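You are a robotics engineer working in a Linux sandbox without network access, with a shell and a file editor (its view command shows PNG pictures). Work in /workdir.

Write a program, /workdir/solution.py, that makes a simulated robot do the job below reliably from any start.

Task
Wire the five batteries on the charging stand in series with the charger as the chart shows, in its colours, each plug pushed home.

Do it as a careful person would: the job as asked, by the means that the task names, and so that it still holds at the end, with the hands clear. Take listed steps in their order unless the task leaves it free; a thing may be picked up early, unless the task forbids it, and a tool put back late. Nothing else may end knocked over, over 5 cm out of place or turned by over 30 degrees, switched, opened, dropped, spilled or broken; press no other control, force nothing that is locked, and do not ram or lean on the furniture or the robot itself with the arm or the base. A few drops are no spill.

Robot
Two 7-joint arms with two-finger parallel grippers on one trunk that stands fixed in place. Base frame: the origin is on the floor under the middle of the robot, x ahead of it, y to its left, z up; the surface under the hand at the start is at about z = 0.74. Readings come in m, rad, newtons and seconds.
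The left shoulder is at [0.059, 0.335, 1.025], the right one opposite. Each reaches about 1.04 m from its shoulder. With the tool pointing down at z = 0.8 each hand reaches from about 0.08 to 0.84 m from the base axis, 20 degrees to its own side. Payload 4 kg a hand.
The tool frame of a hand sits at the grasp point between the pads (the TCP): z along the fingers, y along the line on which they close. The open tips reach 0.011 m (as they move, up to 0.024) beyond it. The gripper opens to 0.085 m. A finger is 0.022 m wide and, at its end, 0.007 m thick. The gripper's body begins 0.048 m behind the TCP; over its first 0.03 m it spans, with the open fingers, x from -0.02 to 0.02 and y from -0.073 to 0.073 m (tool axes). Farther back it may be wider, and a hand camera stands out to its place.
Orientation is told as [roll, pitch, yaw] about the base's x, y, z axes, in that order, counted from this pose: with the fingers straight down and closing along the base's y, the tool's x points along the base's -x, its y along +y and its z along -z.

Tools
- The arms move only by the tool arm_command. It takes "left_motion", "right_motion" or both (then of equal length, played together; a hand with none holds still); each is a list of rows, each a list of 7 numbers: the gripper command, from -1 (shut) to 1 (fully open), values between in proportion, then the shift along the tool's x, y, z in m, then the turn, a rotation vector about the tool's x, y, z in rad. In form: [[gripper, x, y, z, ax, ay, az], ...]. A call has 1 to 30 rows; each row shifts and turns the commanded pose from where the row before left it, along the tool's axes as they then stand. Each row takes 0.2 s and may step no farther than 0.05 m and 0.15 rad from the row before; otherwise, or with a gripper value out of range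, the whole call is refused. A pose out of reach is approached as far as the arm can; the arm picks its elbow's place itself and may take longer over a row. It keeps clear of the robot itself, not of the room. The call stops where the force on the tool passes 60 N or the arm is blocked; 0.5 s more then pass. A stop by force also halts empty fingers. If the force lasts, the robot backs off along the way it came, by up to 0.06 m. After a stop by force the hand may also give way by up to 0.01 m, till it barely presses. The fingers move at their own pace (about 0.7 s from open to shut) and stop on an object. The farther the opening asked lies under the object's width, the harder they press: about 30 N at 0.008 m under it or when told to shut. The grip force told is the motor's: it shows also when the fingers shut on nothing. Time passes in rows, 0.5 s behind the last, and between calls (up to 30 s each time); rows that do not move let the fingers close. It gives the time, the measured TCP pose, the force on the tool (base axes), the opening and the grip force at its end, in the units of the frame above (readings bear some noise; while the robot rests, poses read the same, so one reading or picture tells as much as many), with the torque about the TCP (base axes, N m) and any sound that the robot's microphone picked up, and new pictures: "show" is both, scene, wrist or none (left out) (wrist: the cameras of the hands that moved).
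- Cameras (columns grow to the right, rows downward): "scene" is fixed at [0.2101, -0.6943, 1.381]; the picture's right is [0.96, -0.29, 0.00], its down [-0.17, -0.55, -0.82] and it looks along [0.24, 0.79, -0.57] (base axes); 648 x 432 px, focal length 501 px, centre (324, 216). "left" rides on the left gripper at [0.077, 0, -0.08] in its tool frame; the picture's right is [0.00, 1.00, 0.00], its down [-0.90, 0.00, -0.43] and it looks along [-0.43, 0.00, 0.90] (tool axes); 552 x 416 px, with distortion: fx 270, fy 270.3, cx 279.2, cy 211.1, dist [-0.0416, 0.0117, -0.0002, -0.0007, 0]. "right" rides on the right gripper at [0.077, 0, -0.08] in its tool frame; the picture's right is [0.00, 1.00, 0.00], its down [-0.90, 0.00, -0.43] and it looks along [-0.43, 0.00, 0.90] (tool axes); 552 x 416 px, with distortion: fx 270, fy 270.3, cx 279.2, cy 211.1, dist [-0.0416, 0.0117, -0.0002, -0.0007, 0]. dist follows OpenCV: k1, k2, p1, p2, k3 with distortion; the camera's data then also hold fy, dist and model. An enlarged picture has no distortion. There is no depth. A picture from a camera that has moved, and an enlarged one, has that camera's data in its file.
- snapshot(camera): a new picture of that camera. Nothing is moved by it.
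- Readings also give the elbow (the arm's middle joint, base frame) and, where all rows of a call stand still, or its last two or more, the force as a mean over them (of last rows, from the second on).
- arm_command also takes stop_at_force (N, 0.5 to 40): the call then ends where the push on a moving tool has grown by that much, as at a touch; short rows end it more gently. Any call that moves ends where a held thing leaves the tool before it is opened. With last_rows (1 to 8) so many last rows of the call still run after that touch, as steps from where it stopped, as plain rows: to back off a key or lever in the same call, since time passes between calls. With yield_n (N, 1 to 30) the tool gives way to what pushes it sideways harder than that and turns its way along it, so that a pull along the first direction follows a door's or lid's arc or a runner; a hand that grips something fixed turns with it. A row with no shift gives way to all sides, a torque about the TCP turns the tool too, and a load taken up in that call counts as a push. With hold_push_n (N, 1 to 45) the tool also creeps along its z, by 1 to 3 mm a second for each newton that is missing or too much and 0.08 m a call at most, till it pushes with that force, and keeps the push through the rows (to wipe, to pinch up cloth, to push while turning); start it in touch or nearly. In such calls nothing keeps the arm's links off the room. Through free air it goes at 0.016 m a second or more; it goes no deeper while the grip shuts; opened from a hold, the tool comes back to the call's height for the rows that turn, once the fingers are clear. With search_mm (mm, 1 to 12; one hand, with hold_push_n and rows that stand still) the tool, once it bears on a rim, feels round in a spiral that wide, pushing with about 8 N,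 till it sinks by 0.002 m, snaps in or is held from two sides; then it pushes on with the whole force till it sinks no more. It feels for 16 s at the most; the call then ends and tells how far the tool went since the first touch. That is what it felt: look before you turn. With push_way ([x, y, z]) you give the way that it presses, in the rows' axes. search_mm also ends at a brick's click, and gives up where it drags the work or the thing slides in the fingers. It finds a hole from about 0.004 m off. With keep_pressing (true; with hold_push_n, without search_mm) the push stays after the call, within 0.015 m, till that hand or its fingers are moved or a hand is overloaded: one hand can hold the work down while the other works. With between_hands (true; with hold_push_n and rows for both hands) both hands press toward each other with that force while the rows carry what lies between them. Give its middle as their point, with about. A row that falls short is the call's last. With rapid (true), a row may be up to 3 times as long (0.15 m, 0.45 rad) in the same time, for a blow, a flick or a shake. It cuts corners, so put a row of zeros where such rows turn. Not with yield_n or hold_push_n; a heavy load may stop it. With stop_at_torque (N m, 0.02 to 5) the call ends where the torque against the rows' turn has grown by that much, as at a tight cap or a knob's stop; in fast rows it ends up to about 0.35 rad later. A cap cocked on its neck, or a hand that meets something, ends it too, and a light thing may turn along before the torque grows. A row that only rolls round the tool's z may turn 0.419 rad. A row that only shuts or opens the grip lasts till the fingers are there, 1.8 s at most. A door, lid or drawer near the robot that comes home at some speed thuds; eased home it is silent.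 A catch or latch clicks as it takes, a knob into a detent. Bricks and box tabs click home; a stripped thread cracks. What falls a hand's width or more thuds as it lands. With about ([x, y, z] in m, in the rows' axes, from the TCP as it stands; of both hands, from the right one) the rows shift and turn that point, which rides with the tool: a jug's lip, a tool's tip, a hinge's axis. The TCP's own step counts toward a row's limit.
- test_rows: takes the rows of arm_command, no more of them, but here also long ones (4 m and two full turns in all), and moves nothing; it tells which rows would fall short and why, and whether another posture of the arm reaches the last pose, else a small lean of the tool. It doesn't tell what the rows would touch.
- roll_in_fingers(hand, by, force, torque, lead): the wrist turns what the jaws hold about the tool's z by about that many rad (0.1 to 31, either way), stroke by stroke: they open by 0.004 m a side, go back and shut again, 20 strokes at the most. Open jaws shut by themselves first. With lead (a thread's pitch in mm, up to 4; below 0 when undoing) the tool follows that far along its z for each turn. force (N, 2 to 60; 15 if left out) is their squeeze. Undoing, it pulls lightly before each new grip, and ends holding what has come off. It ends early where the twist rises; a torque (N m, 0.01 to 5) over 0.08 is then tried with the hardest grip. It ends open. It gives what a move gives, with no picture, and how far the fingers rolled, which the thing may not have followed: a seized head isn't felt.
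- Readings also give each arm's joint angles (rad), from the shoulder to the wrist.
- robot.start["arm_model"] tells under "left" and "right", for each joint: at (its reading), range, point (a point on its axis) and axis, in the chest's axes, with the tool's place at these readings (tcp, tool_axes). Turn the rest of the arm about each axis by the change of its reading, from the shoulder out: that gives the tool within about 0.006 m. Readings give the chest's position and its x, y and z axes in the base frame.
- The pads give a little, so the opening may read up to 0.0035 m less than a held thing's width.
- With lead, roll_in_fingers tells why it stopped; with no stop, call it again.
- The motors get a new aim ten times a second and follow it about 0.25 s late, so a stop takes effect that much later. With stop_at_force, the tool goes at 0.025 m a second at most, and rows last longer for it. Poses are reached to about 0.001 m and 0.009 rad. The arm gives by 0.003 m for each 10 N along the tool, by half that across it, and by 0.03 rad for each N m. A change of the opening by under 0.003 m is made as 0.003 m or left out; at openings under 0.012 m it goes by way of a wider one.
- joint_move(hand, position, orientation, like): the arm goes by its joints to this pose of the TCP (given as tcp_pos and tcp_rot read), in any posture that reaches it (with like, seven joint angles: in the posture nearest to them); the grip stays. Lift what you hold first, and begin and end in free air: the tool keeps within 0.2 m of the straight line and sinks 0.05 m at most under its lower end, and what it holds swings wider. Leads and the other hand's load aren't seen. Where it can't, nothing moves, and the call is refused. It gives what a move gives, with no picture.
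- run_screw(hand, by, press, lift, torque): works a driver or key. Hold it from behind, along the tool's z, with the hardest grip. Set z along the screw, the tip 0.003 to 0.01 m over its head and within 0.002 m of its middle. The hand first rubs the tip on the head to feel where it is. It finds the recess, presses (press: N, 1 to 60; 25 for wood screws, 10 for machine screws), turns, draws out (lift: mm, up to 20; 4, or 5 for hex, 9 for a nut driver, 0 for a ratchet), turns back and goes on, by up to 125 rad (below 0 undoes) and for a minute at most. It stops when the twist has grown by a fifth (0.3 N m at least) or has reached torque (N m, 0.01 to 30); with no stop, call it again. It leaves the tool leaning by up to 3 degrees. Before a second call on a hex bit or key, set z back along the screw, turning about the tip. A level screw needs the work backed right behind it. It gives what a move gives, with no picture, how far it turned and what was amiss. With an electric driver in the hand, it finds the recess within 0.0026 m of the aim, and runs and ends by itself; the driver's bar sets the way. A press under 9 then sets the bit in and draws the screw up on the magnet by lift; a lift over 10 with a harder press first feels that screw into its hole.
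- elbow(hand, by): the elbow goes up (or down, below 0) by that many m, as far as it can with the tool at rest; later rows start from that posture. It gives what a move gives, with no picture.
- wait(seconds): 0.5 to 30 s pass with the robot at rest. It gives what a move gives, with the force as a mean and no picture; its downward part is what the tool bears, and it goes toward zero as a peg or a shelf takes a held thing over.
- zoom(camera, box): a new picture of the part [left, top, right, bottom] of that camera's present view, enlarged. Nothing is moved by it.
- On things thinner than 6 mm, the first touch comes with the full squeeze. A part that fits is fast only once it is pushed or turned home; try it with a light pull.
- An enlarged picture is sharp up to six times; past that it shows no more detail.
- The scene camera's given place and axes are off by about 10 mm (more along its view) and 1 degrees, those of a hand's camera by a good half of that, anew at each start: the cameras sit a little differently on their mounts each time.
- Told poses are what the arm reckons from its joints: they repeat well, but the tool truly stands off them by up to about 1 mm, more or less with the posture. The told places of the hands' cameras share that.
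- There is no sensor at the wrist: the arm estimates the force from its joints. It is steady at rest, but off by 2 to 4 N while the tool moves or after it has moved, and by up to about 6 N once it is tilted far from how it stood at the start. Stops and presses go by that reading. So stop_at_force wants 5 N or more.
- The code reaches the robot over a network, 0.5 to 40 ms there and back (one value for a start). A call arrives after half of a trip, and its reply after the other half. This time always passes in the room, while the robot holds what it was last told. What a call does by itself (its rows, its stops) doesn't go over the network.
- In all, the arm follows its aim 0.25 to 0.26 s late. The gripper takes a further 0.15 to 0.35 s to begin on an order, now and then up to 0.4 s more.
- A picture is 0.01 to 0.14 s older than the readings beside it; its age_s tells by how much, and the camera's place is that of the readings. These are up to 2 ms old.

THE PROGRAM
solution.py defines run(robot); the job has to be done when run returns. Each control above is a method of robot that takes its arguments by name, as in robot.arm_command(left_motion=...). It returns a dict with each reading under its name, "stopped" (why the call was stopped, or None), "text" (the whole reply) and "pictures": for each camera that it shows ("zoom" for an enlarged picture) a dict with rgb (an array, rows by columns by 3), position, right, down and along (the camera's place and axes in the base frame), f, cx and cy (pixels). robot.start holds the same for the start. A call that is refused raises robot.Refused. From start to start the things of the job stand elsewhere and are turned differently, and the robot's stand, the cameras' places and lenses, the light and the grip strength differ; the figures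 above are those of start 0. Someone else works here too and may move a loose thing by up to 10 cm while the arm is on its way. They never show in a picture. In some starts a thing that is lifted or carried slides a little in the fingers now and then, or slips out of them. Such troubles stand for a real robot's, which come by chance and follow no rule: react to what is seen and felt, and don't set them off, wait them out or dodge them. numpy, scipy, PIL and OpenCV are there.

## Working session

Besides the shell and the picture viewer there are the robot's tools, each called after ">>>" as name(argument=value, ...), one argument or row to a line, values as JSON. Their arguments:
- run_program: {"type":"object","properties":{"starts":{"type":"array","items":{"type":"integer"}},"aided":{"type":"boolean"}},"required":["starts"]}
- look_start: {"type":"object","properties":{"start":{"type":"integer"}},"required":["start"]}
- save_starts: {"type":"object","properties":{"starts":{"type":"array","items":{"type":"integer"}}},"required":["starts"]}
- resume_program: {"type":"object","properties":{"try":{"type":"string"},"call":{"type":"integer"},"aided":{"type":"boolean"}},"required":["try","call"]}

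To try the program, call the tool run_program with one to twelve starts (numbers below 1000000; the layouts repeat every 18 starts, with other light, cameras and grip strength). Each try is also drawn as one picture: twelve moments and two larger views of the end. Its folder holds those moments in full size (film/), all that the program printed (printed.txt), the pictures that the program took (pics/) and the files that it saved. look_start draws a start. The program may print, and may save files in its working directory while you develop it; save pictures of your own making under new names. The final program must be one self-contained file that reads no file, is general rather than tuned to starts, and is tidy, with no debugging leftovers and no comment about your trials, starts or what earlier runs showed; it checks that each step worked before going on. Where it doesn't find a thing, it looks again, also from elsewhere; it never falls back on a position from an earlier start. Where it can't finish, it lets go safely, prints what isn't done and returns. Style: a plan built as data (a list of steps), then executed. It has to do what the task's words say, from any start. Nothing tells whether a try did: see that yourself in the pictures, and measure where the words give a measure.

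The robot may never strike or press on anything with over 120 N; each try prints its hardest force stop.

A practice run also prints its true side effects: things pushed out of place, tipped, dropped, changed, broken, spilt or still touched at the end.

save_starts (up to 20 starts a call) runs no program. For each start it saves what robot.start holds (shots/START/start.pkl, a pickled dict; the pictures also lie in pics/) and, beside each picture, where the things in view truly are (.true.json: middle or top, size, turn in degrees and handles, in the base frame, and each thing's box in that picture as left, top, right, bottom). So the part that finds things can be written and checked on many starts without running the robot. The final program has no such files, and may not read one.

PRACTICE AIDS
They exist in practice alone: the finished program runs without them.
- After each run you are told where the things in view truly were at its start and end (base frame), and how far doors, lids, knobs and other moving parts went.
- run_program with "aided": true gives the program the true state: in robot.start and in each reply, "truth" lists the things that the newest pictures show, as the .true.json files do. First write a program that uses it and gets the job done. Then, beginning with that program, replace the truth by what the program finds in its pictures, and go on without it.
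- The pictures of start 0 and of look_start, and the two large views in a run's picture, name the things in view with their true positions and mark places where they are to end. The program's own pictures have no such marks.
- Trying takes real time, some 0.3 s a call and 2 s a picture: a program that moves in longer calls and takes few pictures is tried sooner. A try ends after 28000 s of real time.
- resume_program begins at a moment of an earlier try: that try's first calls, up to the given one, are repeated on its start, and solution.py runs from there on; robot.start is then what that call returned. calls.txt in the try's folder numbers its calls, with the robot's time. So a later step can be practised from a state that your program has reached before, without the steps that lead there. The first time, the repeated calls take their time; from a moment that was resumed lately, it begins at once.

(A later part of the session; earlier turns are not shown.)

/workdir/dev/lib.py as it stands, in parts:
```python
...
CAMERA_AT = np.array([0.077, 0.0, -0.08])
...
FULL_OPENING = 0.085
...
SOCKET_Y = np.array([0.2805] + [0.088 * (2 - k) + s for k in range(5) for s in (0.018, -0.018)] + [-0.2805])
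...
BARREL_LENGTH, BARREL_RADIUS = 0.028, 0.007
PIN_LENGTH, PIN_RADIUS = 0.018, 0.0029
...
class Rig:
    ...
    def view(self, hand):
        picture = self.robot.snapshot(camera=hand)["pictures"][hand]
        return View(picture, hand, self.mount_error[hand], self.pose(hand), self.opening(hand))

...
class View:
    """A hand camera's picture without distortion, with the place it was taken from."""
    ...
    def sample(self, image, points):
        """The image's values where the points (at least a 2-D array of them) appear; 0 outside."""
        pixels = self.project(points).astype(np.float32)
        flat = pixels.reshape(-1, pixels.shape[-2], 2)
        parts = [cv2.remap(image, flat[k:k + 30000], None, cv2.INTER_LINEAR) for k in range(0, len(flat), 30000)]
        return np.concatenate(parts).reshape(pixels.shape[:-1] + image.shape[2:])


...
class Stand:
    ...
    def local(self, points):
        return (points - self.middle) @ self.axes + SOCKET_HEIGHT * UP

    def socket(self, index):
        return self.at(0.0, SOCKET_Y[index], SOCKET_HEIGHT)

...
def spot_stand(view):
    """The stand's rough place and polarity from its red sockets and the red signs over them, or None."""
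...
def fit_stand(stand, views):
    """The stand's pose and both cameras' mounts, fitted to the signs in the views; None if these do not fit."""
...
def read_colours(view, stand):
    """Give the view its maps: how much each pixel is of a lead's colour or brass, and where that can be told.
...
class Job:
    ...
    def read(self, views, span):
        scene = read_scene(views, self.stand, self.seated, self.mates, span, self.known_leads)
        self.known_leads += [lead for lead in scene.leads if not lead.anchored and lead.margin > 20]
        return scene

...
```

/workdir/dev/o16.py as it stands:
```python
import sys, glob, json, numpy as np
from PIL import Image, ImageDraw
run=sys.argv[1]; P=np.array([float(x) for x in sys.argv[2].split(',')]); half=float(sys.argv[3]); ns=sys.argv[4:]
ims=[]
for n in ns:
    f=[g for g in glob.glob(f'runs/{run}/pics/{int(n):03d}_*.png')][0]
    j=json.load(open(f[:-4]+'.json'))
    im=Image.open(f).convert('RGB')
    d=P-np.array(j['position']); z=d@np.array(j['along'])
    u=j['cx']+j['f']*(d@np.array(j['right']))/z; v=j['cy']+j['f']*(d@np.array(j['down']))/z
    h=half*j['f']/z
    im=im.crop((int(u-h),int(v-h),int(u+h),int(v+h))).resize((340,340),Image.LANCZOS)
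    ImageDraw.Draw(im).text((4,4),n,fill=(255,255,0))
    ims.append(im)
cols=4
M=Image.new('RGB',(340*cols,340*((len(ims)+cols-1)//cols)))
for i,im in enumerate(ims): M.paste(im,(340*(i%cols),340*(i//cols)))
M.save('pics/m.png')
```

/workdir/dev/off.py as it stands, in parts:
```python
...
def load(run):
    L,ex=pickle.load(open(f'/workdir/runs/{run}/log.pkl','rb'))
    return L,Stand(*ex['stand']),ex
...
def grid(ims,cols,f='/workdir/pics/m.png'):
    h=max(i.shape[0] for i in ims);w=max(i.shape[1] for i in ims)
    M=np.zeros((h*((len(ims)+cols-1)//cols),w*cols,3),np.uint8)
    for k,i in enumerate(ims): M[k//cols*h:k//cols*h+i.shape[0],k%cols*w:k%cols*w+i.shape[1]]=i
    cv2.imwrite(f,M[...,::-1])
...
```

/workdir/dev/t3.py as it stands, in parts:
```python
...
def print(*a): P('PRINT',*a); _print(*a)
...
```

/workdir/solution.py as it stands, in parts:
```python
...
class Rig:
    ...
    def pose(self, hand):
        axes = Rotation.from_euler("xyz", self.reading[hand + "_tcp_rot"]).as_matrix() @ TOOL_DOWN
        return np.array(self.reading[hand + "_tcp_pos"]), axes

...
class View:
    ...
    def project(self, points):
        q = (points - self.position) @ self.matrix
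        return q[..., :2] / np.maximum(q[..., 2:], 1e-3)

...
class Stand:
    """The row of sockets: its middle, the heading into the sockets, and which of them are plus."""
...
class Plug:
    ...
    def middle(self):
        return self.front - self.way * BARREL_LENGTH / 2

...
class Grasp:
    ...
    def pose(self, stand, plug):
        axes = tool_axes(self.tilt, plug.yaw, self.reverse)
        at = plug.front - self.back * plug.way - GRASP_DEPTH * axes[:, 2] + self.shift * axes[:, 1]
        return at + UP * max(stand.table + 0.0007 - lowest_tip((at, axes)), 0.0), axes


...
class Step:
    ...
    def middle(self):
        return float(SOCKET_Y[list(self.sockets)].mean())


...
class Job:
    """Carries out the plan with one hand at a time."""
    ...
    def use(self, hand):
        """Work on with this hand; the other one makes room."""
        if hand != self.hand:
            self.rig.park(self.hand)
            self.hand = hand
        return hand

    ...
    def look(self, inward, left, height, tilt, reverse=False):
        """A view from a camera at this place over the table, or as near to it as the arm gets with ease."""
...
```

```bash
cd /workdir; sed -n 225,400p runs/022_start5044/calls.txt | awk '{printf "%s %s %s | ", $1,$2,substr($4,1,4)} NR%8==0{print ""}'; python3 dev/o16.py 022_start5044 0.43,-0.13,0.78 0.14 314 316 318 331 333 335 346 348 350 353 365 367
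```

```text
225 373.4 arm_ | 226 378.5 arm_ | 227 380.5 arm_ | 228 383.2 arm_ | 229 386.9 arm_ | 230 388.5 arm_ | 231 394.0 arm_ | 232 397.7 arm_ | 
233 400.2 arm_ | 234 404.9 arm_ | 235 406.7 arm_ | 236 406.7 snap | 237 408.4 arm_ | 238 408.4 snap | 239 410.2 arm_ | 240 410.2 snap | 
241 422.5 arm_ | 242 423.2 arm_ | 243 423.2 snap | 244 424.4 arm_ | 245 426.1 arm_ | 246 427.2 arm_ | 247 428.9 arm_ | 248 431.8 arm_ | 
249 438.3 arm_ | 250 439.6 arm_ | 251 440.9 arm_ | 252 442.1 arm_ | 253 444.8 arm_ | 254 450.9 arm_ | 255 452.7 arm_ | 256 452.7 snap | 
257 454.4 arm_ | 258 454.4 snap | 259 456.2 arm_ | 260 456.2 snap | 261 468.3 arm_ | 262 468.3 snap | 263 469.6 arm_ | 264 471.3 arm_ | 
265 472.6 arm_ | 266 474.5 arm_ | 267 477.4 arm_ | 268 484.0 arm_ | 269 484.9 arm_ | 270 486.2 arm_ | 271 487.3 arm_ | 272 489.8 arm_ | 
273 495.9 arm_ | 274 497.7 arm_ | 275 497.7 snap | 276 499.5 arm_ | 277 499.5 snap | 278 501.3 arm_ | 279 501.3 snap | 280 510.5 arm_ | 
281 514.7 arm_ | 282 515.9 arm_ | 283 517.6 arm_ | 284 518.9 arm_ | 285 521.4 arm_ | 286 522.5 arm_ | 287 525.0 arm_ | 288 528.3 arm_ | 
289 532.8 arm_ | 290 536.0 arm_ | 291 536.0 snap | 292 537.8 arm_ | 293 537.8 snap | 294 539.6 arm_ | 295 539.6 snap | 296 552.2 arm_ | 
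297 553.3 arm_ | 298 555.0 arm_ | 299 556.3 arm_ | 300 559.0 arm_ | 301 560.3 arm_ | 302 562.8 arm_ | 303 566.4 arm_ | 304 572.3 arm_ | 
305 572.3 snap | 306 574.0 arm_ | 307 574.0 snap | 308 575.8 arm_ | 309 575.8 snap | 310 585.7 arm_ | 311 585.7 snap | 312 586.9 arm_ | 
313 588.6 arm_ | 314 589.7 arm_ | 315 591.4 arm_ | 316 594.3 arm_ | 317 598.8 arm_ | 318 600.1 arm_ | 319 601.3 arm_ | 320 603.8 arm_ | 
321 610.0 arm_ | 322 611.4 arm_ | 323 611.4 snap | 324 613.1 arm_ | 325 613.1 snap | 326 614.9 arm_ | 327 614.9 snap | 328 628.0 arm_ | 
329 628.9 arm_ | 330 630.0 arm_ | 331 631.9 arm_ | 332 633.0 arm_ | 333 635.5 arm_ | 334 636.6 arm_ | 335 639.1 arm_ | 336 642.2 arm_ | 
337 648.7 arm_ | 338 649.6 arm_ | 339 649.6 snap | 340 651.4 arm_ | 341 651.4 snap | 342 653.1 arm_ | 343 653.1 snap | 344 660.9 arm_ | 
345 660.9 snap | 346 662.0 arm_ | 347 663.8 arm_ | 348 665.1 arm_ | 349 667.0 arm_ | 350 669.9 arm_ | 351 673.6 arm_ | 352 674.7 arm_ | 
353 676.6 arm_ | 354 677.4 arm_ | 355 678.1 arm_ | 356 678.8 arm_ | 357 679.5 arm_ | 358 680.6 arm_ | 359 681.8 arm_ | 360 683.7 arm_ | 
361 683.7 snap | 362 685.4 arm_ | 363 685.5 snap | 364 687.2 arm_ | 365 687.2 snap | 366 693.4 arm_ | 367 693.4 snap | 368 694.5 arm_ | 
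369 696.2 arm_ | 370 697.5 arm_ | 371 699.7 arm_ | 372 701.4 arm_ | 373 704.1 arm_ | 374 706.4 arm_ | 375 707.5 arm_ | 376 709.6 arm_ | 
377 710.3 arm_ | 378 711.0 arm_ | 379 711.7 arm_ | 380 712.4 arm_ | 381 713.1 arm_ | 382 714.4 arm_ | 383 715.5 arm_ | 384 717.4 arm_ | 
385 717.5 snap | 386 719.2 arm_ | 387 719.2 snap | 388 721.0 arm_ | 389 721.0 snap | 390 729.3 arm_ | 391 730.4 arm_ | 392 732.1 arm_ | 
393 733.2 arm_ | 394 739.7 arm_ | 395 741.4 arm_ | 396 742.7 arm_ | 397 745.4 arm_ | 398 751.1 arm_ | 399 754.9 arm_ | 400 754.9 snap | 
```

View /workdir/pics/m.png

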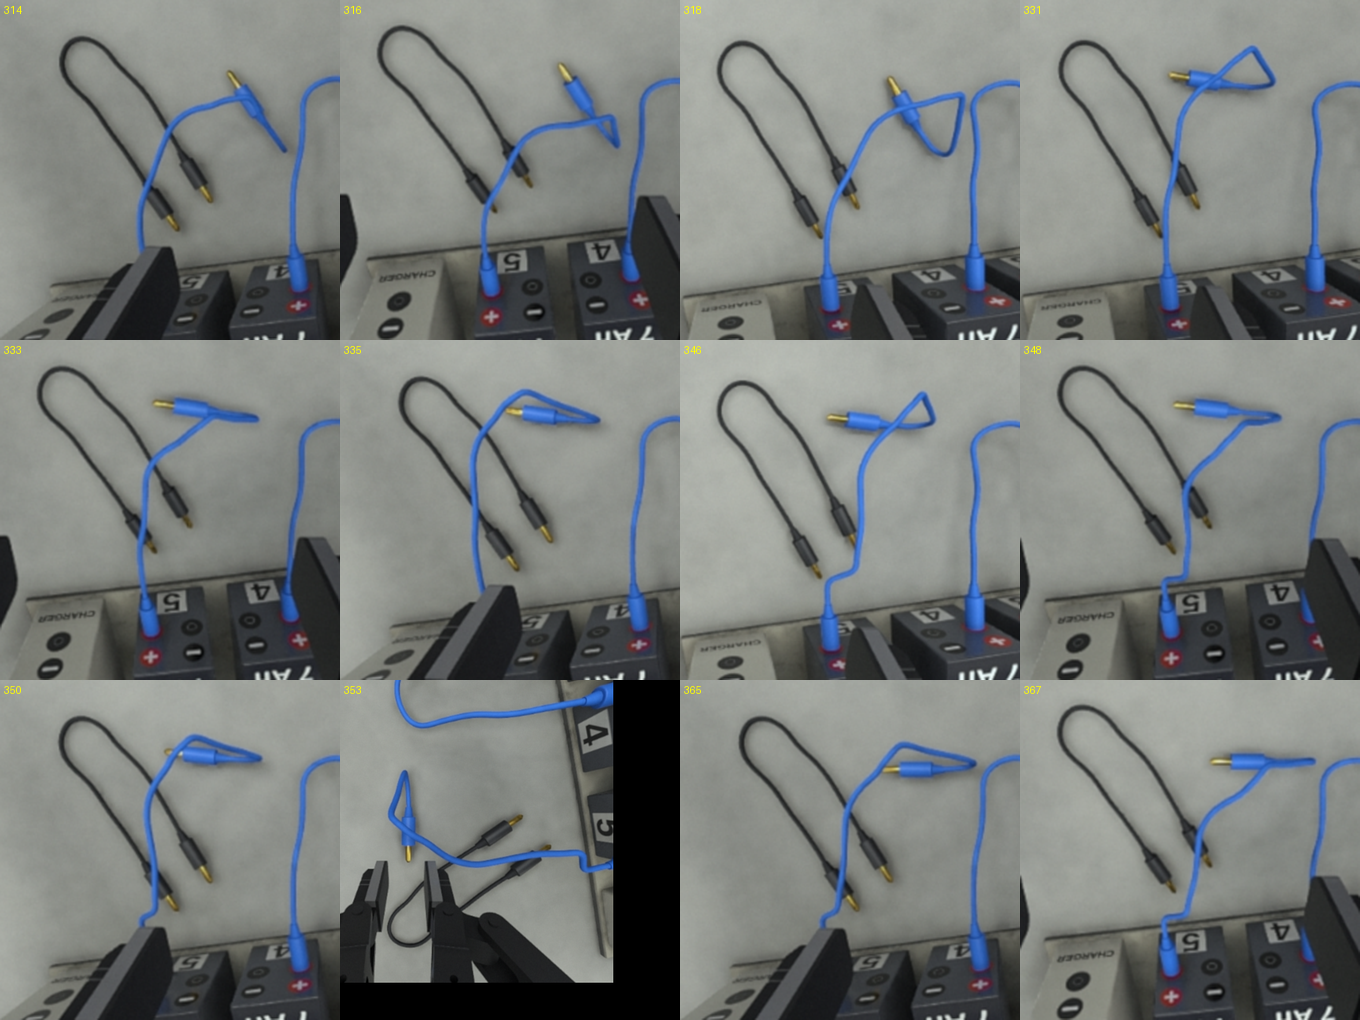

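```bash
cd /workdir; cat src/30_stand.py; cat dev/build.sh; cat dev/off.py; ls dev
```

```text
# ---------------------------------------------------------------- the stand

@dataclass
class Stand:
    """The row of sockets: its middle, the heading into the sockets, and which of them are plus."""
    middle: np.ndarray
    yaw: float
    plus: list = None

    @property
    def axes(self):
        return turn([0.0, 0.0, self.yaw])

    @property
    def inward(self):
        return heading(self.yaw)

    @property
    def left(self):
        return self.axes[:, 1]

    @property
    def table(self):
        return self.middle[2] - SOCKET_HEIGHT

    def at(self, inward, left, height):
        """A point given from the table's top under the middle of the row."""
        return self.middle + self.axes @ np.array([inward, left, height - SOCKET_HEIGHT])

    def local(self, points):
        return (points - self.middle) @ self.axes + SOCKET_HEIGHT * UP

    def socket(self, index):
        return self.at(0.0, SOCKET_Y[index], SOCKET_HEIGHT)

    def sign(self, index):
        return self.socket(index) + SIGN_RISE[index] * UP


MARK_GRAIN = 0.00025


def mark_template(kind):
    """The look of a plus or a minus sign."""
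    across, down = np.meshgrid(*[np.arange(-32, 33) * MARK_GRAIN] * 2)
    shape = (abs(across) < 0.006) & (abs(down) < 0.0015)
    shape = shape | shape.T if kind == "plus" else shape[4:-4]
    return cv2.GaussianBlur(shape.astype(np.float32), (0, 0), 1.5)


def find_mark(view, stand, point, kind, reach):
    """Where a mark near this point of the socket face is seen, and how well it matches."""
    if not view.shows(point, 12):
        return point, 0.0
    template, margin = mark_template(kind), int(reach / MARK_GRAIN)
    down, across = [(np.arange(n + 2 * margin) - n // 2 - margin) * MARK_GRAIN for n in template.shape]
    patch = view.sample(view.rgb, point + across[None, :, None] * stand.left + down[:, None, None] * UP)
    match = cv2.matchTemplate(patch[..., 1].astype(np.float32), template, cv2.TM_CCOEFF_NORMED)
    row, column = np.unravel_index(match.argmax(), match.shape)
    if not (0 < row < 2 * margin and 0 < column < 2 * margin):
        return point, 0.0

    def peak(a, b, c):
        return (a - c) / min(2 * (a - 2 * b + c), -1e-9)

    rise = row - margin + peak(*match[row - 1:row + 2, column])
    side = column - margin + peak(*match[row, column - 1:column + 2])
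    return point + MARK_GRAIN * (side * stand.left + rise * UP), float(match[row, column])


def spot_stand(view):
    """The stand's rough place and polarity from its red sockets and the red signs over them, or None."""
    rgb = cv2.GaussianBlur(view.rgb.astype(np.float32), (0, 0), 0.7)
    rgb = rgb / np.median(rgb[:150].reshape(-1, 3), axis=0)
    red = (rgb[..., 0] - rgb[..., 1]) / (rgb[..., 0] + rgb[..., 1] + 0.1) > 0.13
    _, _, stats, centres = cv2.connectedComponentsWithStats(red.astype(np.uint8))
    centres = centres[(stats[:, 4] >= 10) & (stats[:, 2:4].max(1) < 36)]
    level = TABLE_Z + SOCKET_HEIGHT
    low, high = view.on_level(centres, level), view.on_level(centres, level + SIGN_RISE[1])
    columns = low[np.linalg.norm(low[:, None, :2] - high[None, :, :2], axis=2).min(1, initial=1.0) < 0.012]
    guesses = []
    for first, second in itertools.permutations(columns, 2):
        span = np.linalg.norm(first - second)
        yaw = np.arctan2(second[0] - first[0], first[1] - second[1])
        for i, j in itertools.combinations(range(12), 2):
            if span > 0.2 and abs(yaw) < 0.6 and abs(span / (SOCKET_Y[i] - SOCKET_Y[j]) - 1) < 0.06:
                guess = Stand((first + second) / 2, yaw)
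                guess.middle = guess.at(0.0, -(SOCKET_Y[i] + SOCKET_Y[j]) / 2, SOCKET_HEIGHT)
                gaps = np.array([np.linalg.norm(columns - guess.socket(k), axis=1).min() for k in range(12)])
                guess.plus = [bool(gap < 0.012) for gap in gaps]
                paired = all(guess.plus[k] != guess.plus[k + 1] for k in range(1, 11, 2))
                if paired and guess.plus[0] and not guess.plus[11]:
                    guesses.append((gaps[guess.plus].sum(), guess))
    return min(guesses, key=lambda g: g[0])[1] if guesses else None


def fit_stand(stand, views):
    """The stand's pose and both cameras' mounts, fitted to the signs in the views; None if these do not fit."""
    state = np.r_[np.zeros(12), stand.middle, stand.yaw]
    first_guess, slack = state.copy(), np.r_[([0.02] * 3 + [0.03] * 3) * 2, 1.0, 1.0, 0.001, 1.0]

    def apply(state):
        for view in views:
            view.place(state[6 * HANDS.index(view.hand):][:6])
        return Stand(state[12:15].copy(), state[15], stand.plus)

    def misfit(state):
        fitted = apply(state)
        return np.concatenate([view.project(fitted.sign(k)) - pixel for view, k, pixel in seen]
                              + [(state - first_guess) / slack])

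    for reach in (0.016, 0.008, 0.004):
        fitted, seen = apply(state), []
        for view, k in itertools.product(views, range(12)):
            point, match = find_mark(view, fitted, fitted.sign(k), "plus" if stand.plus[k] else "minus", reach)
            if match > 0.8:
                seen.append((view, k, view.project(point)))
        result = least_squares(misfit, state, loss="soft_l1", f_scale=0.4, x_scale=0.002)
        state = result.x
    enough = all(sum(view.hand == hand for view, _, _ in seen) >= 18 for hand in HANDS)
    if not enough or len({k for _, k, _ in seen}) < 12 or np.median(abs(result.fun)) > 0.8:
        return None
    return apply(state), dict(zip(HANDS, state[:12].reshape(2, 6)))


def calibration_views(rig, stand):
    """Views of the stand's signs with each hand's camera, from several sides."""
    views = []
    for hand in HANDS:
        for left, tilt, yaw, spin in [(0.0, 0.55, 0.0, 0.0), (0.12, 0.45, -0.4, 0.0), (0.15, 0.15, 0.0, 0.0),
                                      (0.15, 0.40, 0.0, -0.7), (0.15, 0.45, 0.6, 0.0)]:
            axes = tool_axes(tilt, stand.yaw + SIDE[hand] * yaw) @ turn([0.0, 0.0, SIDE[hand] * spin])
            rig.move(hand, looking_at(stand.at(0.0, SIDE[hand] * left, 0.085), 0.26, axes), width=FULL_OPENING, still=3)
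            views.append(rig.view(hand))
        if hand == "left":
            rig.park(hand)
    return views


def find_stand(rig):
    """Find the stand, read its polarity and calibrate the hand cameras on it."""
    for x, y, z, tilt in [(0.41, 0.02, 1.00, 0.40), (0.50, 0.0, 1.00, 0.40), (0.40, 0.10, 1.06, 0.25),
                          (0.42, -0.08, 1.04, 0.35), (0.36, 0.0, 0.98, 0.30)]:
        rig.park("right")
        if rig.contorted("left"):
            rig.park("left")
        rig.move("left", (np.array([x, y, z]), tool_axes(tilt, 0.0)), width=FULL_OPENING, still=2)
        first = rig.view("left")
        rough = spot_stand(first)
        fit = rough and fit_stand(rough, [first] + calibration_views(rig, rough))
        if fit:
            stand, rig.mount_error = fit
            return stand
    raise Trouble("the charging stand was not found")


#!/bin/bash
cd /workdir; cat src/*.py > dev/lib.py
if [ -n "$1" ]; then cat dev/lib.py dev/log.py dev/$1.py > solution.py; else cp dev/lib.py solution.py; fi
python3 -m py_compile solution.py
import sys,pickle,time,json,glob; sys.path.insert(0,'/workdir/dev')
exec(''.join(open(f).read() for f in sorted(glob.glob('/workdir/src/*.py'))))
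np.set_printoptions(precision=4,suppress=True,linewidth=170)
def load(run):
    L,ex=pickle.load(open(f'/workdir/runs/{run}/log.pkl','rb'))
    return L,Stand(*ex['stand']),ex
def mk(l,stand): return read_colours(View(*l['args']),stand)
BGR={'red':(255,160,0),'blue':(0,255,255),'black':(255,0,255)}
def draw(v,plugs=(),paths=(),s=1):
    im=cv2.resize(v.rgb,None,fx=s,fy=s,interpolation=cv2.INTER_CUBIC)
    P=lambda p:((v.project(np.array(p))+.5)*s-.5).round().astype(np.int32)
    for i,p in enumerate(paths): cv2.polylines(im,[P(p)],False,[(0,255,0),(255,255,0),(255,0,255),(255,255,255),(255,128,0),(0,0,0)][i%6],1)
    for p in plugs:
        a=unit(np.cross(p.way,p.front-v.position))
        out=[p.front+p.way*x+a*y for x,y in[(-.038,.003),(-.028,.004),(-.028,.007),(0,.007),(0,.003),(.015,.003),(.018,.001),(.018,-.001),(.015,-.003),(0,-.003),(0,-.007),(-.028,-.007),(-.028,-.004),(-.038,-.003)]]
        cv2.polylines(im,[P(out)],True,BGR[p.colour],1)
        cv2.putText(im,'%.2f'%p.score,tuple(map(int,P(p.front+p.way*.03))),0,.4,(0,0,0),1)
    return im
def grid(ims,cols,f='/workdir/pics/m.png'):
    h=max(i.shape[0] for i in ims);w=max(i.shape[1] for i in ims)
    M=np.zeros((h*((len(ims)+cols-1)//cols),w*cols,3),np.uint8)
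    for k,i in enumerate(ims): M[k//cols*h:k//cols*h+i.shape[0],k%cols*w:k%cols*w+i.shape[1]]=i
    cv2.imwrite(f,M[...,::-1])
def showmaps(v):
    m=v.maps; im=np.dstack([m['red'][...,0]+m['red'][...,1],m['black'][...,0]+m['red'][...,1],m['blue'][...,0]])
    im+=.15*(1-m['red'][...,3:])+.15*(1-m['black'][...,3:])
    return (np.clip(im,0,1)*255).astype(np.uint8)

def scene_of(L,stand,ex,si):
    sc=ex['scenes'][si]; views=[mk(L[n],stand) for n in sc['views']]
    mates=sc.get('mates') or {k:o for s in build_plan(stand) for k,o in itertools.permutations(s.sockets)}
    earlier=[Lead('',tuple(Plug(*p) for p in l),None) for l in sc.get('earlier',[])]
    return read_scene(views,stand,sc['seated'],mates,sc['span'],earlier)
ba0.py
ba1.py
base.py
build.sh
cal0.npy
chk.sh
cov.py
e1.py
e2.py
e3.py
e4.py
e5.py
e6.py
geo.py
inj.py
lib.py
lib_021.py
log.py
mont.py
o1.py
o10.py
o11.py
o12.py
o13.py
o14.py
o15.py
o16.py
o2.py
o3.py
o4.py
o5.py
o6.py
o7.py
o8.py
o9.py
off.py
src_v017
src_v018
src_v022
stat1.py
t1.py
t2.py
t3.py
x1.py
x2.py
x3.py
x4.py
xb.py
```

```bash
cd /workdir; cat runs/022_start5044/pics/594_right.json; cat > dev/clean.py <<'EOF'
exec(open('/workdir/dev/off.py').read())
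import os
def pic(f):
    j=json.load(open(f[:-4]+'.json')); j['rgb']=cv2.imread(f)[...,::-1].copy(); return j
def cview(f,mount=None,opening=FULL_OPENING):
    j=pic(f); hand='left' if 'left' in os.path.basename(f) else 'right'
    cam=np.array([j[k] for k in('right','down','along')]).T
    C=np.array([[0,1,0],[-0.9026,0,-0.4305],[-0.4305,0,0.9026]]).T
    axes=cam@C.T; at=np.array(j['position'])-axes@CAMERA_AT
    return View(j,hand,np.zeros(6) if mount is None else mount[hand],(at,axes),opening)
def cload(run):
    fs=sorted(f for f in glob.glob(f'/workdir/runs/{run}/pics/*.png') if not os.path.basename(f).startswith('000'))
    vs=[cview(f) for f in fs[:11]]
    stand,mount=fit_stand(spot_stand(vs[0]),vs)
    return fs,stand,mount
EOF
cat > dev/o17.py <<'EOF'
exec(open('/workdir/dev/clean.py').read())
COL={0:'red',1:'red',9:'black',11:'black'}
def rear(view,stand,colour,socket):
    out, across = np.arange(0.018, 0.054, 0.00025), np.arange(-0.011, 0.01101, 0.0005)
    points = stand.socket(socket) - out[:, None, None] * stand.inward + across[:, None] * stand.left
    rgb=view.sample(view.rgb.astype(np.float32),points)
    bg=(rgb[:,:2].mean(1)+rgb[:,-2:].mean(1))[:,None]/2
    d=np.linalg.norm(rgb/bg-1,axis=2)
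    d=np.clip(d/np.median(d[4:24,16:29]),0,1)
    w=d.sum(1)*0.0005
    g=-ndimage.gaussian_filter1d(w,3,order=1)
    i=int(g[4:-4].argmax())+4
    a,b,c=g[i-1:i+2]
    return out[i]+0.00025*(a-c)/min(2*(a-2*b+c),-1e-12)-BARREL_LENGTH
def bare(view,stand,colour,socket):
    out, across = np.arange(-0.004, 0.054, 0.0005), np.arange(-0.004, 0.0041, 0.001)
    points = stand.socket(socket) - out[:, None, None] * stand.inward + across[:, None] * stand.left
    own, brass, other, known = np.moveaxis(view.sample(view.maps[colour], points), -1, 0)
    return 0.0005 * float(brass.max(1)[out < PIN_LENGTH].sum())
for d in sorted(glob.glob('/workdir/runs/022_start*')):
    run=d.split('/')[-1]; fs,stand,mount=cload(run)
    R={k:[] for k in range(12)}; B={k:[] for k in range(12)}
    for f in fs[-24:]:
        v=read_colours(cview(f,mount),stand); y=stand.local(v.position)[1]
        for j in range(12):
            o=abs(SOCKET_Y[j]-y)
            if min(abs(o-0.07),abs(o-0.04))<0.003:
                R[j].append(rear(v,stand,COL.get(j,'blue'),j)); B[j].append(bare(v,stand,COL.get(j,'blue'),j))
    print(run); print('  rear',' | '.join(' '.join('%.1f'%(1e3*x) for x in R[j]) for j in range(12)))
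    print('  bare',' | '.join('%.1f'%(1e3*max(B[j],default=-1)) for j in range(12)))
EOF
python3 dev/o17.py
```

```text
{"position": [0.5209, -0.1899, 0.9995], "right": [0.0014, -1.0, 0.001], "down": [-1.0, -0.0014, 0.0058], "along": [-0.0058, -0.001, -1.0], "f": 270.0, "cx": 279.2, "cy": 211.1, "fy": 270.3, "dist": [-0.0416, 0.0117, -0.0002, -0.0007, 0], "model": "radial", "age_s": 0.098}022_start1008
  rear 9.2 11.7 | 0.1 0.2 | 0.1 0.7 0.6 | 0.0 -0.2 | -0.1 0.4 | -0.4 -0.1 | -0.4 -0.0 | 0.6 0.5 | 0.5 0.8 | 0.8 0.7 | 0.8 | 0.6 0.6
  bare 0.0 | 0.0 | 0.0 | 0.0 | 0.0 | 0.0 | 0.0 | 0.0 | 0.0 | 0.0 | 0.0 | 0.0
022_start10089
  rear 0.4 0.6 | 0.3 0.4 | 0.0 -0.1 -0.2 | -0.1 -0.4 | -0.4 -0.2 | -0.6 -0.3 | -0.5 -1.0 |  |  |  | 1.5 | 1.2
  bare 0.0 | 0.0 | 0.0 | 0.0 | 0.0 | 0.0 | 0.0 | -1000.0 | -1000.0 | -1000.0 | 0.0 | 0.0
022_start11098
  rear  | 0.2 0.1 |  | -0.1 -0.3 |  | -0.7 |  | 2.7 | 2.4 | 2.4 | 1.9 2.3 | 1.4 1.6
  bare -1000.0 | 0.0 | -1000.0 | 0.0 | -1000.0 | 0.0 | -1000.0 | 0.0 | 0.0 | 0.0 | 0.0 | 0.0
022_start12107
  rear -0.1 0.1 | 0.2 | 0.3 |  | 0.4 0.3 | 0.7 0.7 |  | -0.8 -1.0 | -0.7 -0.7 | -0.3 -0.4 | -0.4 -0.5 | 0.3 -0.3
  bare 0.0 | 0.0 | 0.0 | -1000.0 | 0.0 | 0.0 | -1000.0 | 0.0 | 0.0 | 0.0 | 0.0 | 0.0
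022_start2017
  rear 0.8 1.3 | 1.3 1.5 | 1.0 1.6 1.6 | 1.5 1.9 | 1.6 1.9 | 2.1 2.2 | 1.8 1.9 | -0.8 -0.7 | -0.7 -0.8 | -0.1 -0.2 | -0.3 -0.2 | 0.3 -0.0
  bare 0.0 | 0.0 | 0.0 | 0.0 | 0.0 | 0.0 | 0.0 | 0.0 | 0.0 | 0.0 | 0.0 | 0.0
022_start3026
  rear  | 0.6 0.9 |  | 1.0 0.9 |  | 1.0 0.8 | -1.2 |  | -0.9 |  | -0.4 | 
  bare -1000.0 | 0.0 | -1000.0 | 0.0 | -1000.0 | 0.0 | 0.0 | -1000.0 | 0.0 | -1000.0 | 0.0 | -1000.0
022_start4035
  rear  | 0.2 0.1 |  | 0.1 -0.3 |  | -0.1 -0.4 |  |  |  |  | -0.6 | 
  bare -1000.0 | 0.0 | -1000.0 | 0.0 | -1000.0 | 0.0 | -1000.0 | -1000.0 | -1000.0 | -1000.0 | 0.0 | -1000.0
022_start5044
  rear 0.1 0.2 | 0.1 0.3 | 0.1 0.3 0.2 | 0.2 0.0 | 0.2 0.2 | 0.4 0.2 | 0.3 0.5 |  | -1.1 -0.6 |  | 0.6 1.1 | 
  bare 0.0 | 0.0 | 0.0 | 0.0 | 0.0 | 0.0 | 0.0 | -1000.0 | 0.0 | -1000.0 | 0.0 | -1000.0
022_start6053
  rear 1.0 0.9 | 0.4 0.9 | 0.1 0.5 | 0.3 0.6 | 0.4 0.5 | 0.9 | 0.7 | 0.7 |  | 1.1 0.7 | 0.9 0.6 | 0.5
  bare 0.0 | 0.0 | 0.0 | 0.0 | 0.0 | 0.0 | 0.0 | 0.0 | -1000.0 | 0.0 | 0.0 | 0.0
022_start7062
  rear 0.9 0.8 | 1.0 1.2 | 0.8 1.1 0.8 | 1.1 0.9 | 1.0 1.1 | 1.2 1.3 | 1.4 1.4 | -2.0 -2.0 | -1.9 -1.6 | -1.2 -1.6 | -1.3 -1.3 | -1.0 -1.1
  bare 0.0 | 0.0 | 0.0 | 0.0 | 0.0 | 0.0 | 0.0 | 0.0 | 0.0 | 0.0 | 0.0 | 0.0
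022_start8071
  rear -0.2 -0.7 | -0.6 -0.8 | -1.1 -1.2 -1.3 | -1.5 -1.6 | -1.6 -1.5 | -1.9 -1.8 | -2.0 -2.0 | -0.1 -0.0 | -0.3 -0.2 | -0.2 0.1 | -0.2 -0.2 | -0.5 -0.6
  bare 0.0 | 0.0 | 0.0 | 0.0 | 0.0 | 0.0 | 0.0 | 0.0 | 0.0 | 0.0 | 0.0 | 0.0Traceback (most recent call last):
  File "/workdir/dev/o17.py", line 21, in <module>
    run=d.split('/')[-1]; fs,stand,mount=cload(run)
                                         ~~~~~^^^^^
  File "<string>", line 14, in cload
  File "<string>", line 365, in fit_stand
AttributeError: 'NoneType' object has no attribute 'middle'
```

```bash
cd /workdir; cp solution.py dev/solution_v022.py; cat > dev/mkx.py <<'EOF'
exec(open('/workdir/dev/clean.py').read())
fs,stand,mount=cload(sys.argv[1])
print(f"STAND=Stand(np.array({stand.middle.tolist()}),{float(stand.yaw)},{stand.plus})")
print("MOUNT={"+",".join(f"'{h}':np.array({m.tolist()})" for h,m in mount.items())+"}")
EOF
cat > dev/x5.py <<'EOF'
import pickle
def run(robot):
    job=Job(robot); job.stand=stand=STAND; job.rig.mount_error=MOUNT; job.hand='left'
    out=[]
    for k in (0,1,2,3,8,9,10,11):
        job.use('left' if k<6 else 'right')
        for inward,aside in ((-0.02,0.0),(-0.008,0.0)):
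            v=job.look(inward,SOCKET_Y[k]+aside,0.26,0.44,reverse=True)
            u,w=v.project(stand.socket(k)-0.012*stand.inward)
            r=robot.zoom(camera=job.hand,box=[int(u-46),int(w-35),int(u+46),int(w+35)])
            p=r['pictures']['zoom']
            out.append((k,inward,job.hand,p,job.rig.pose(job.hand)))
            if k==0: print(r['text'],{a:b for a,b in p.items() if a!='rgb'},p['rgb'].shape)
    pickle.dump(out,open('z.pkl','wb'))
EOF
cat src/*.py > solution.py; python3 dev/mkx.py 022_start5044 >> solution.py; cat dev/x5.py >> solution.py; python3 -m py_compile solution.py
```

```text
(no output)
```

>>> resume_program(
  try="022_start5044",
  call=505,
  aided=true,
)

```text
start 5044: the program ran to its end; ended at 989 s after 49 calls; force stops 0; side effects: none; picture: runs/023_start5044/film.png
truly, at the start (base frame, m): red lead middle [0.291, 0.191, 0.743]; red plug middle [0.391, 0.2, 0.747], turned -97.0 degrees; red plug middle [0.386, 0.158, 0.747], turned -97.0 degrees; blue lead middle [0.377, 0.384, 0.743]; blue plug middle [0.476, 0.397, 0.747], turned -95.0 degrees; blue plug middle [0.472, 0.355, 0.747], turned -95.0 degrees; blue lead middle [0.38, 0.14, 0.744]; blue plug middle [0.464, 0.184, 0.747], turned -67.0 degrees; blue plug middle [0.48, 0.145, 0.747], turned -67.0 degrees; blue lead middle [0.386, 0.052, 0.743]; blue plug middle [0.482, 0.077, 0.747], turned -88.0 degrees; blue plug middle [0.484, 0.035, 0.747], turned -88.0 degrees; blue lead middle [0.313, -0.211, 0.745]; blue plug middle [0.413, -0.2, 0.747], turned -95.0 degrees; blue plug middle [0.408, -0.243, 0.747], turned -96.0 degrees; black lead middle [0.37, -0.178, 0.743]
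truly, at the end (base frame, m): red lead middle [0.435, 0.275, 0.787]; red plug middle [0.53, 0.32, 0.802], turned -89.0 degrees; red plug middle [0.53, 0.234, 0.802], turned -90.0 degrees; blue lead middle [0.434, 0.171, 0.787]; blue plug middle [0.53, 0.198, 0.802], turned -90.0 degrees; blue plug middle [0.53, 0.146, 0.802], turned -90.0 degrees; blue lead middle [0.437, 0.075, 0.785]; blue plug middle [0.53, 0.11, 0.802], turned -90.0 degrees; blue plug middle [0.53, 0.022, 0.802], turned -90.0 degrees; blue lead middle [0.435, 0.016, 0.786]; blue plug middle [0.53, 0.058, 0.802], turned -90.0 degrees; blue plug middle [0.53, -0.03, 0.802], turned -89.0 degrees; blue lead middle [0.456, -0.106, 0.781]; blue plug middle [0.53, -0.066, 0.802], turned 95.0 degrees; blue plug middle [0.528, -0.154, 0.802], turned -89.0 degrees; black lead middle [0.437, -0.177, 0.791]
5.96 times; it has an f, cx and cy of its own {'position': array([0.5189, 0.3208, 0.9993]), 'right': array([ 0.0033, -1.    ,  0.002 ]), 'down': array([-1.    , -0.0033,  0.0054]), 'along': array([-0.0054, -0.002 , -1.    ]), 'f': 1608.8, 'cx': 276.9, 'cy': 280.7, 'age_s': 0.111} (417, 552, 3)
5.95 times; it has an f, cx and cy of its own {'position': array([0.5309, 0.3211, 0.9994]), 'right': array([ 0.0033, -1.    ,  0.0023]), 'down': array([-1.    , -0.0033,  0.0054]), 'along': array([-0.0054, -0.0024, -1.    ]), 'f': 1606.9, 'cx': 276.9, 'cy': 185.4, 'age_s': 0.094} (417, 552, 3)
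```

```bash
cd /workdir; cat > dev/o18.py <<'EOF'
exec(open('/workdir/dev/off.py').read())
Z=pickle.load(open(f'/workdir/runs/{sys.argv[1]}/z.pkl','rb'))
ims=[]
for k,inward,hand,p,pose in Z:
    im=cv2.resize(np.array(p['rgb']),None,fx=.62,fy=.62,interpolation=cv2.INTER_AREA); cv2.putText(im,f'{k} {inward}',(4,14),0,.5,(255,255,0),1); ims.append(im)
grid(ims,4)
EOF
python3 dev/o18.py 023_start5044
```

```text
(no output)
```

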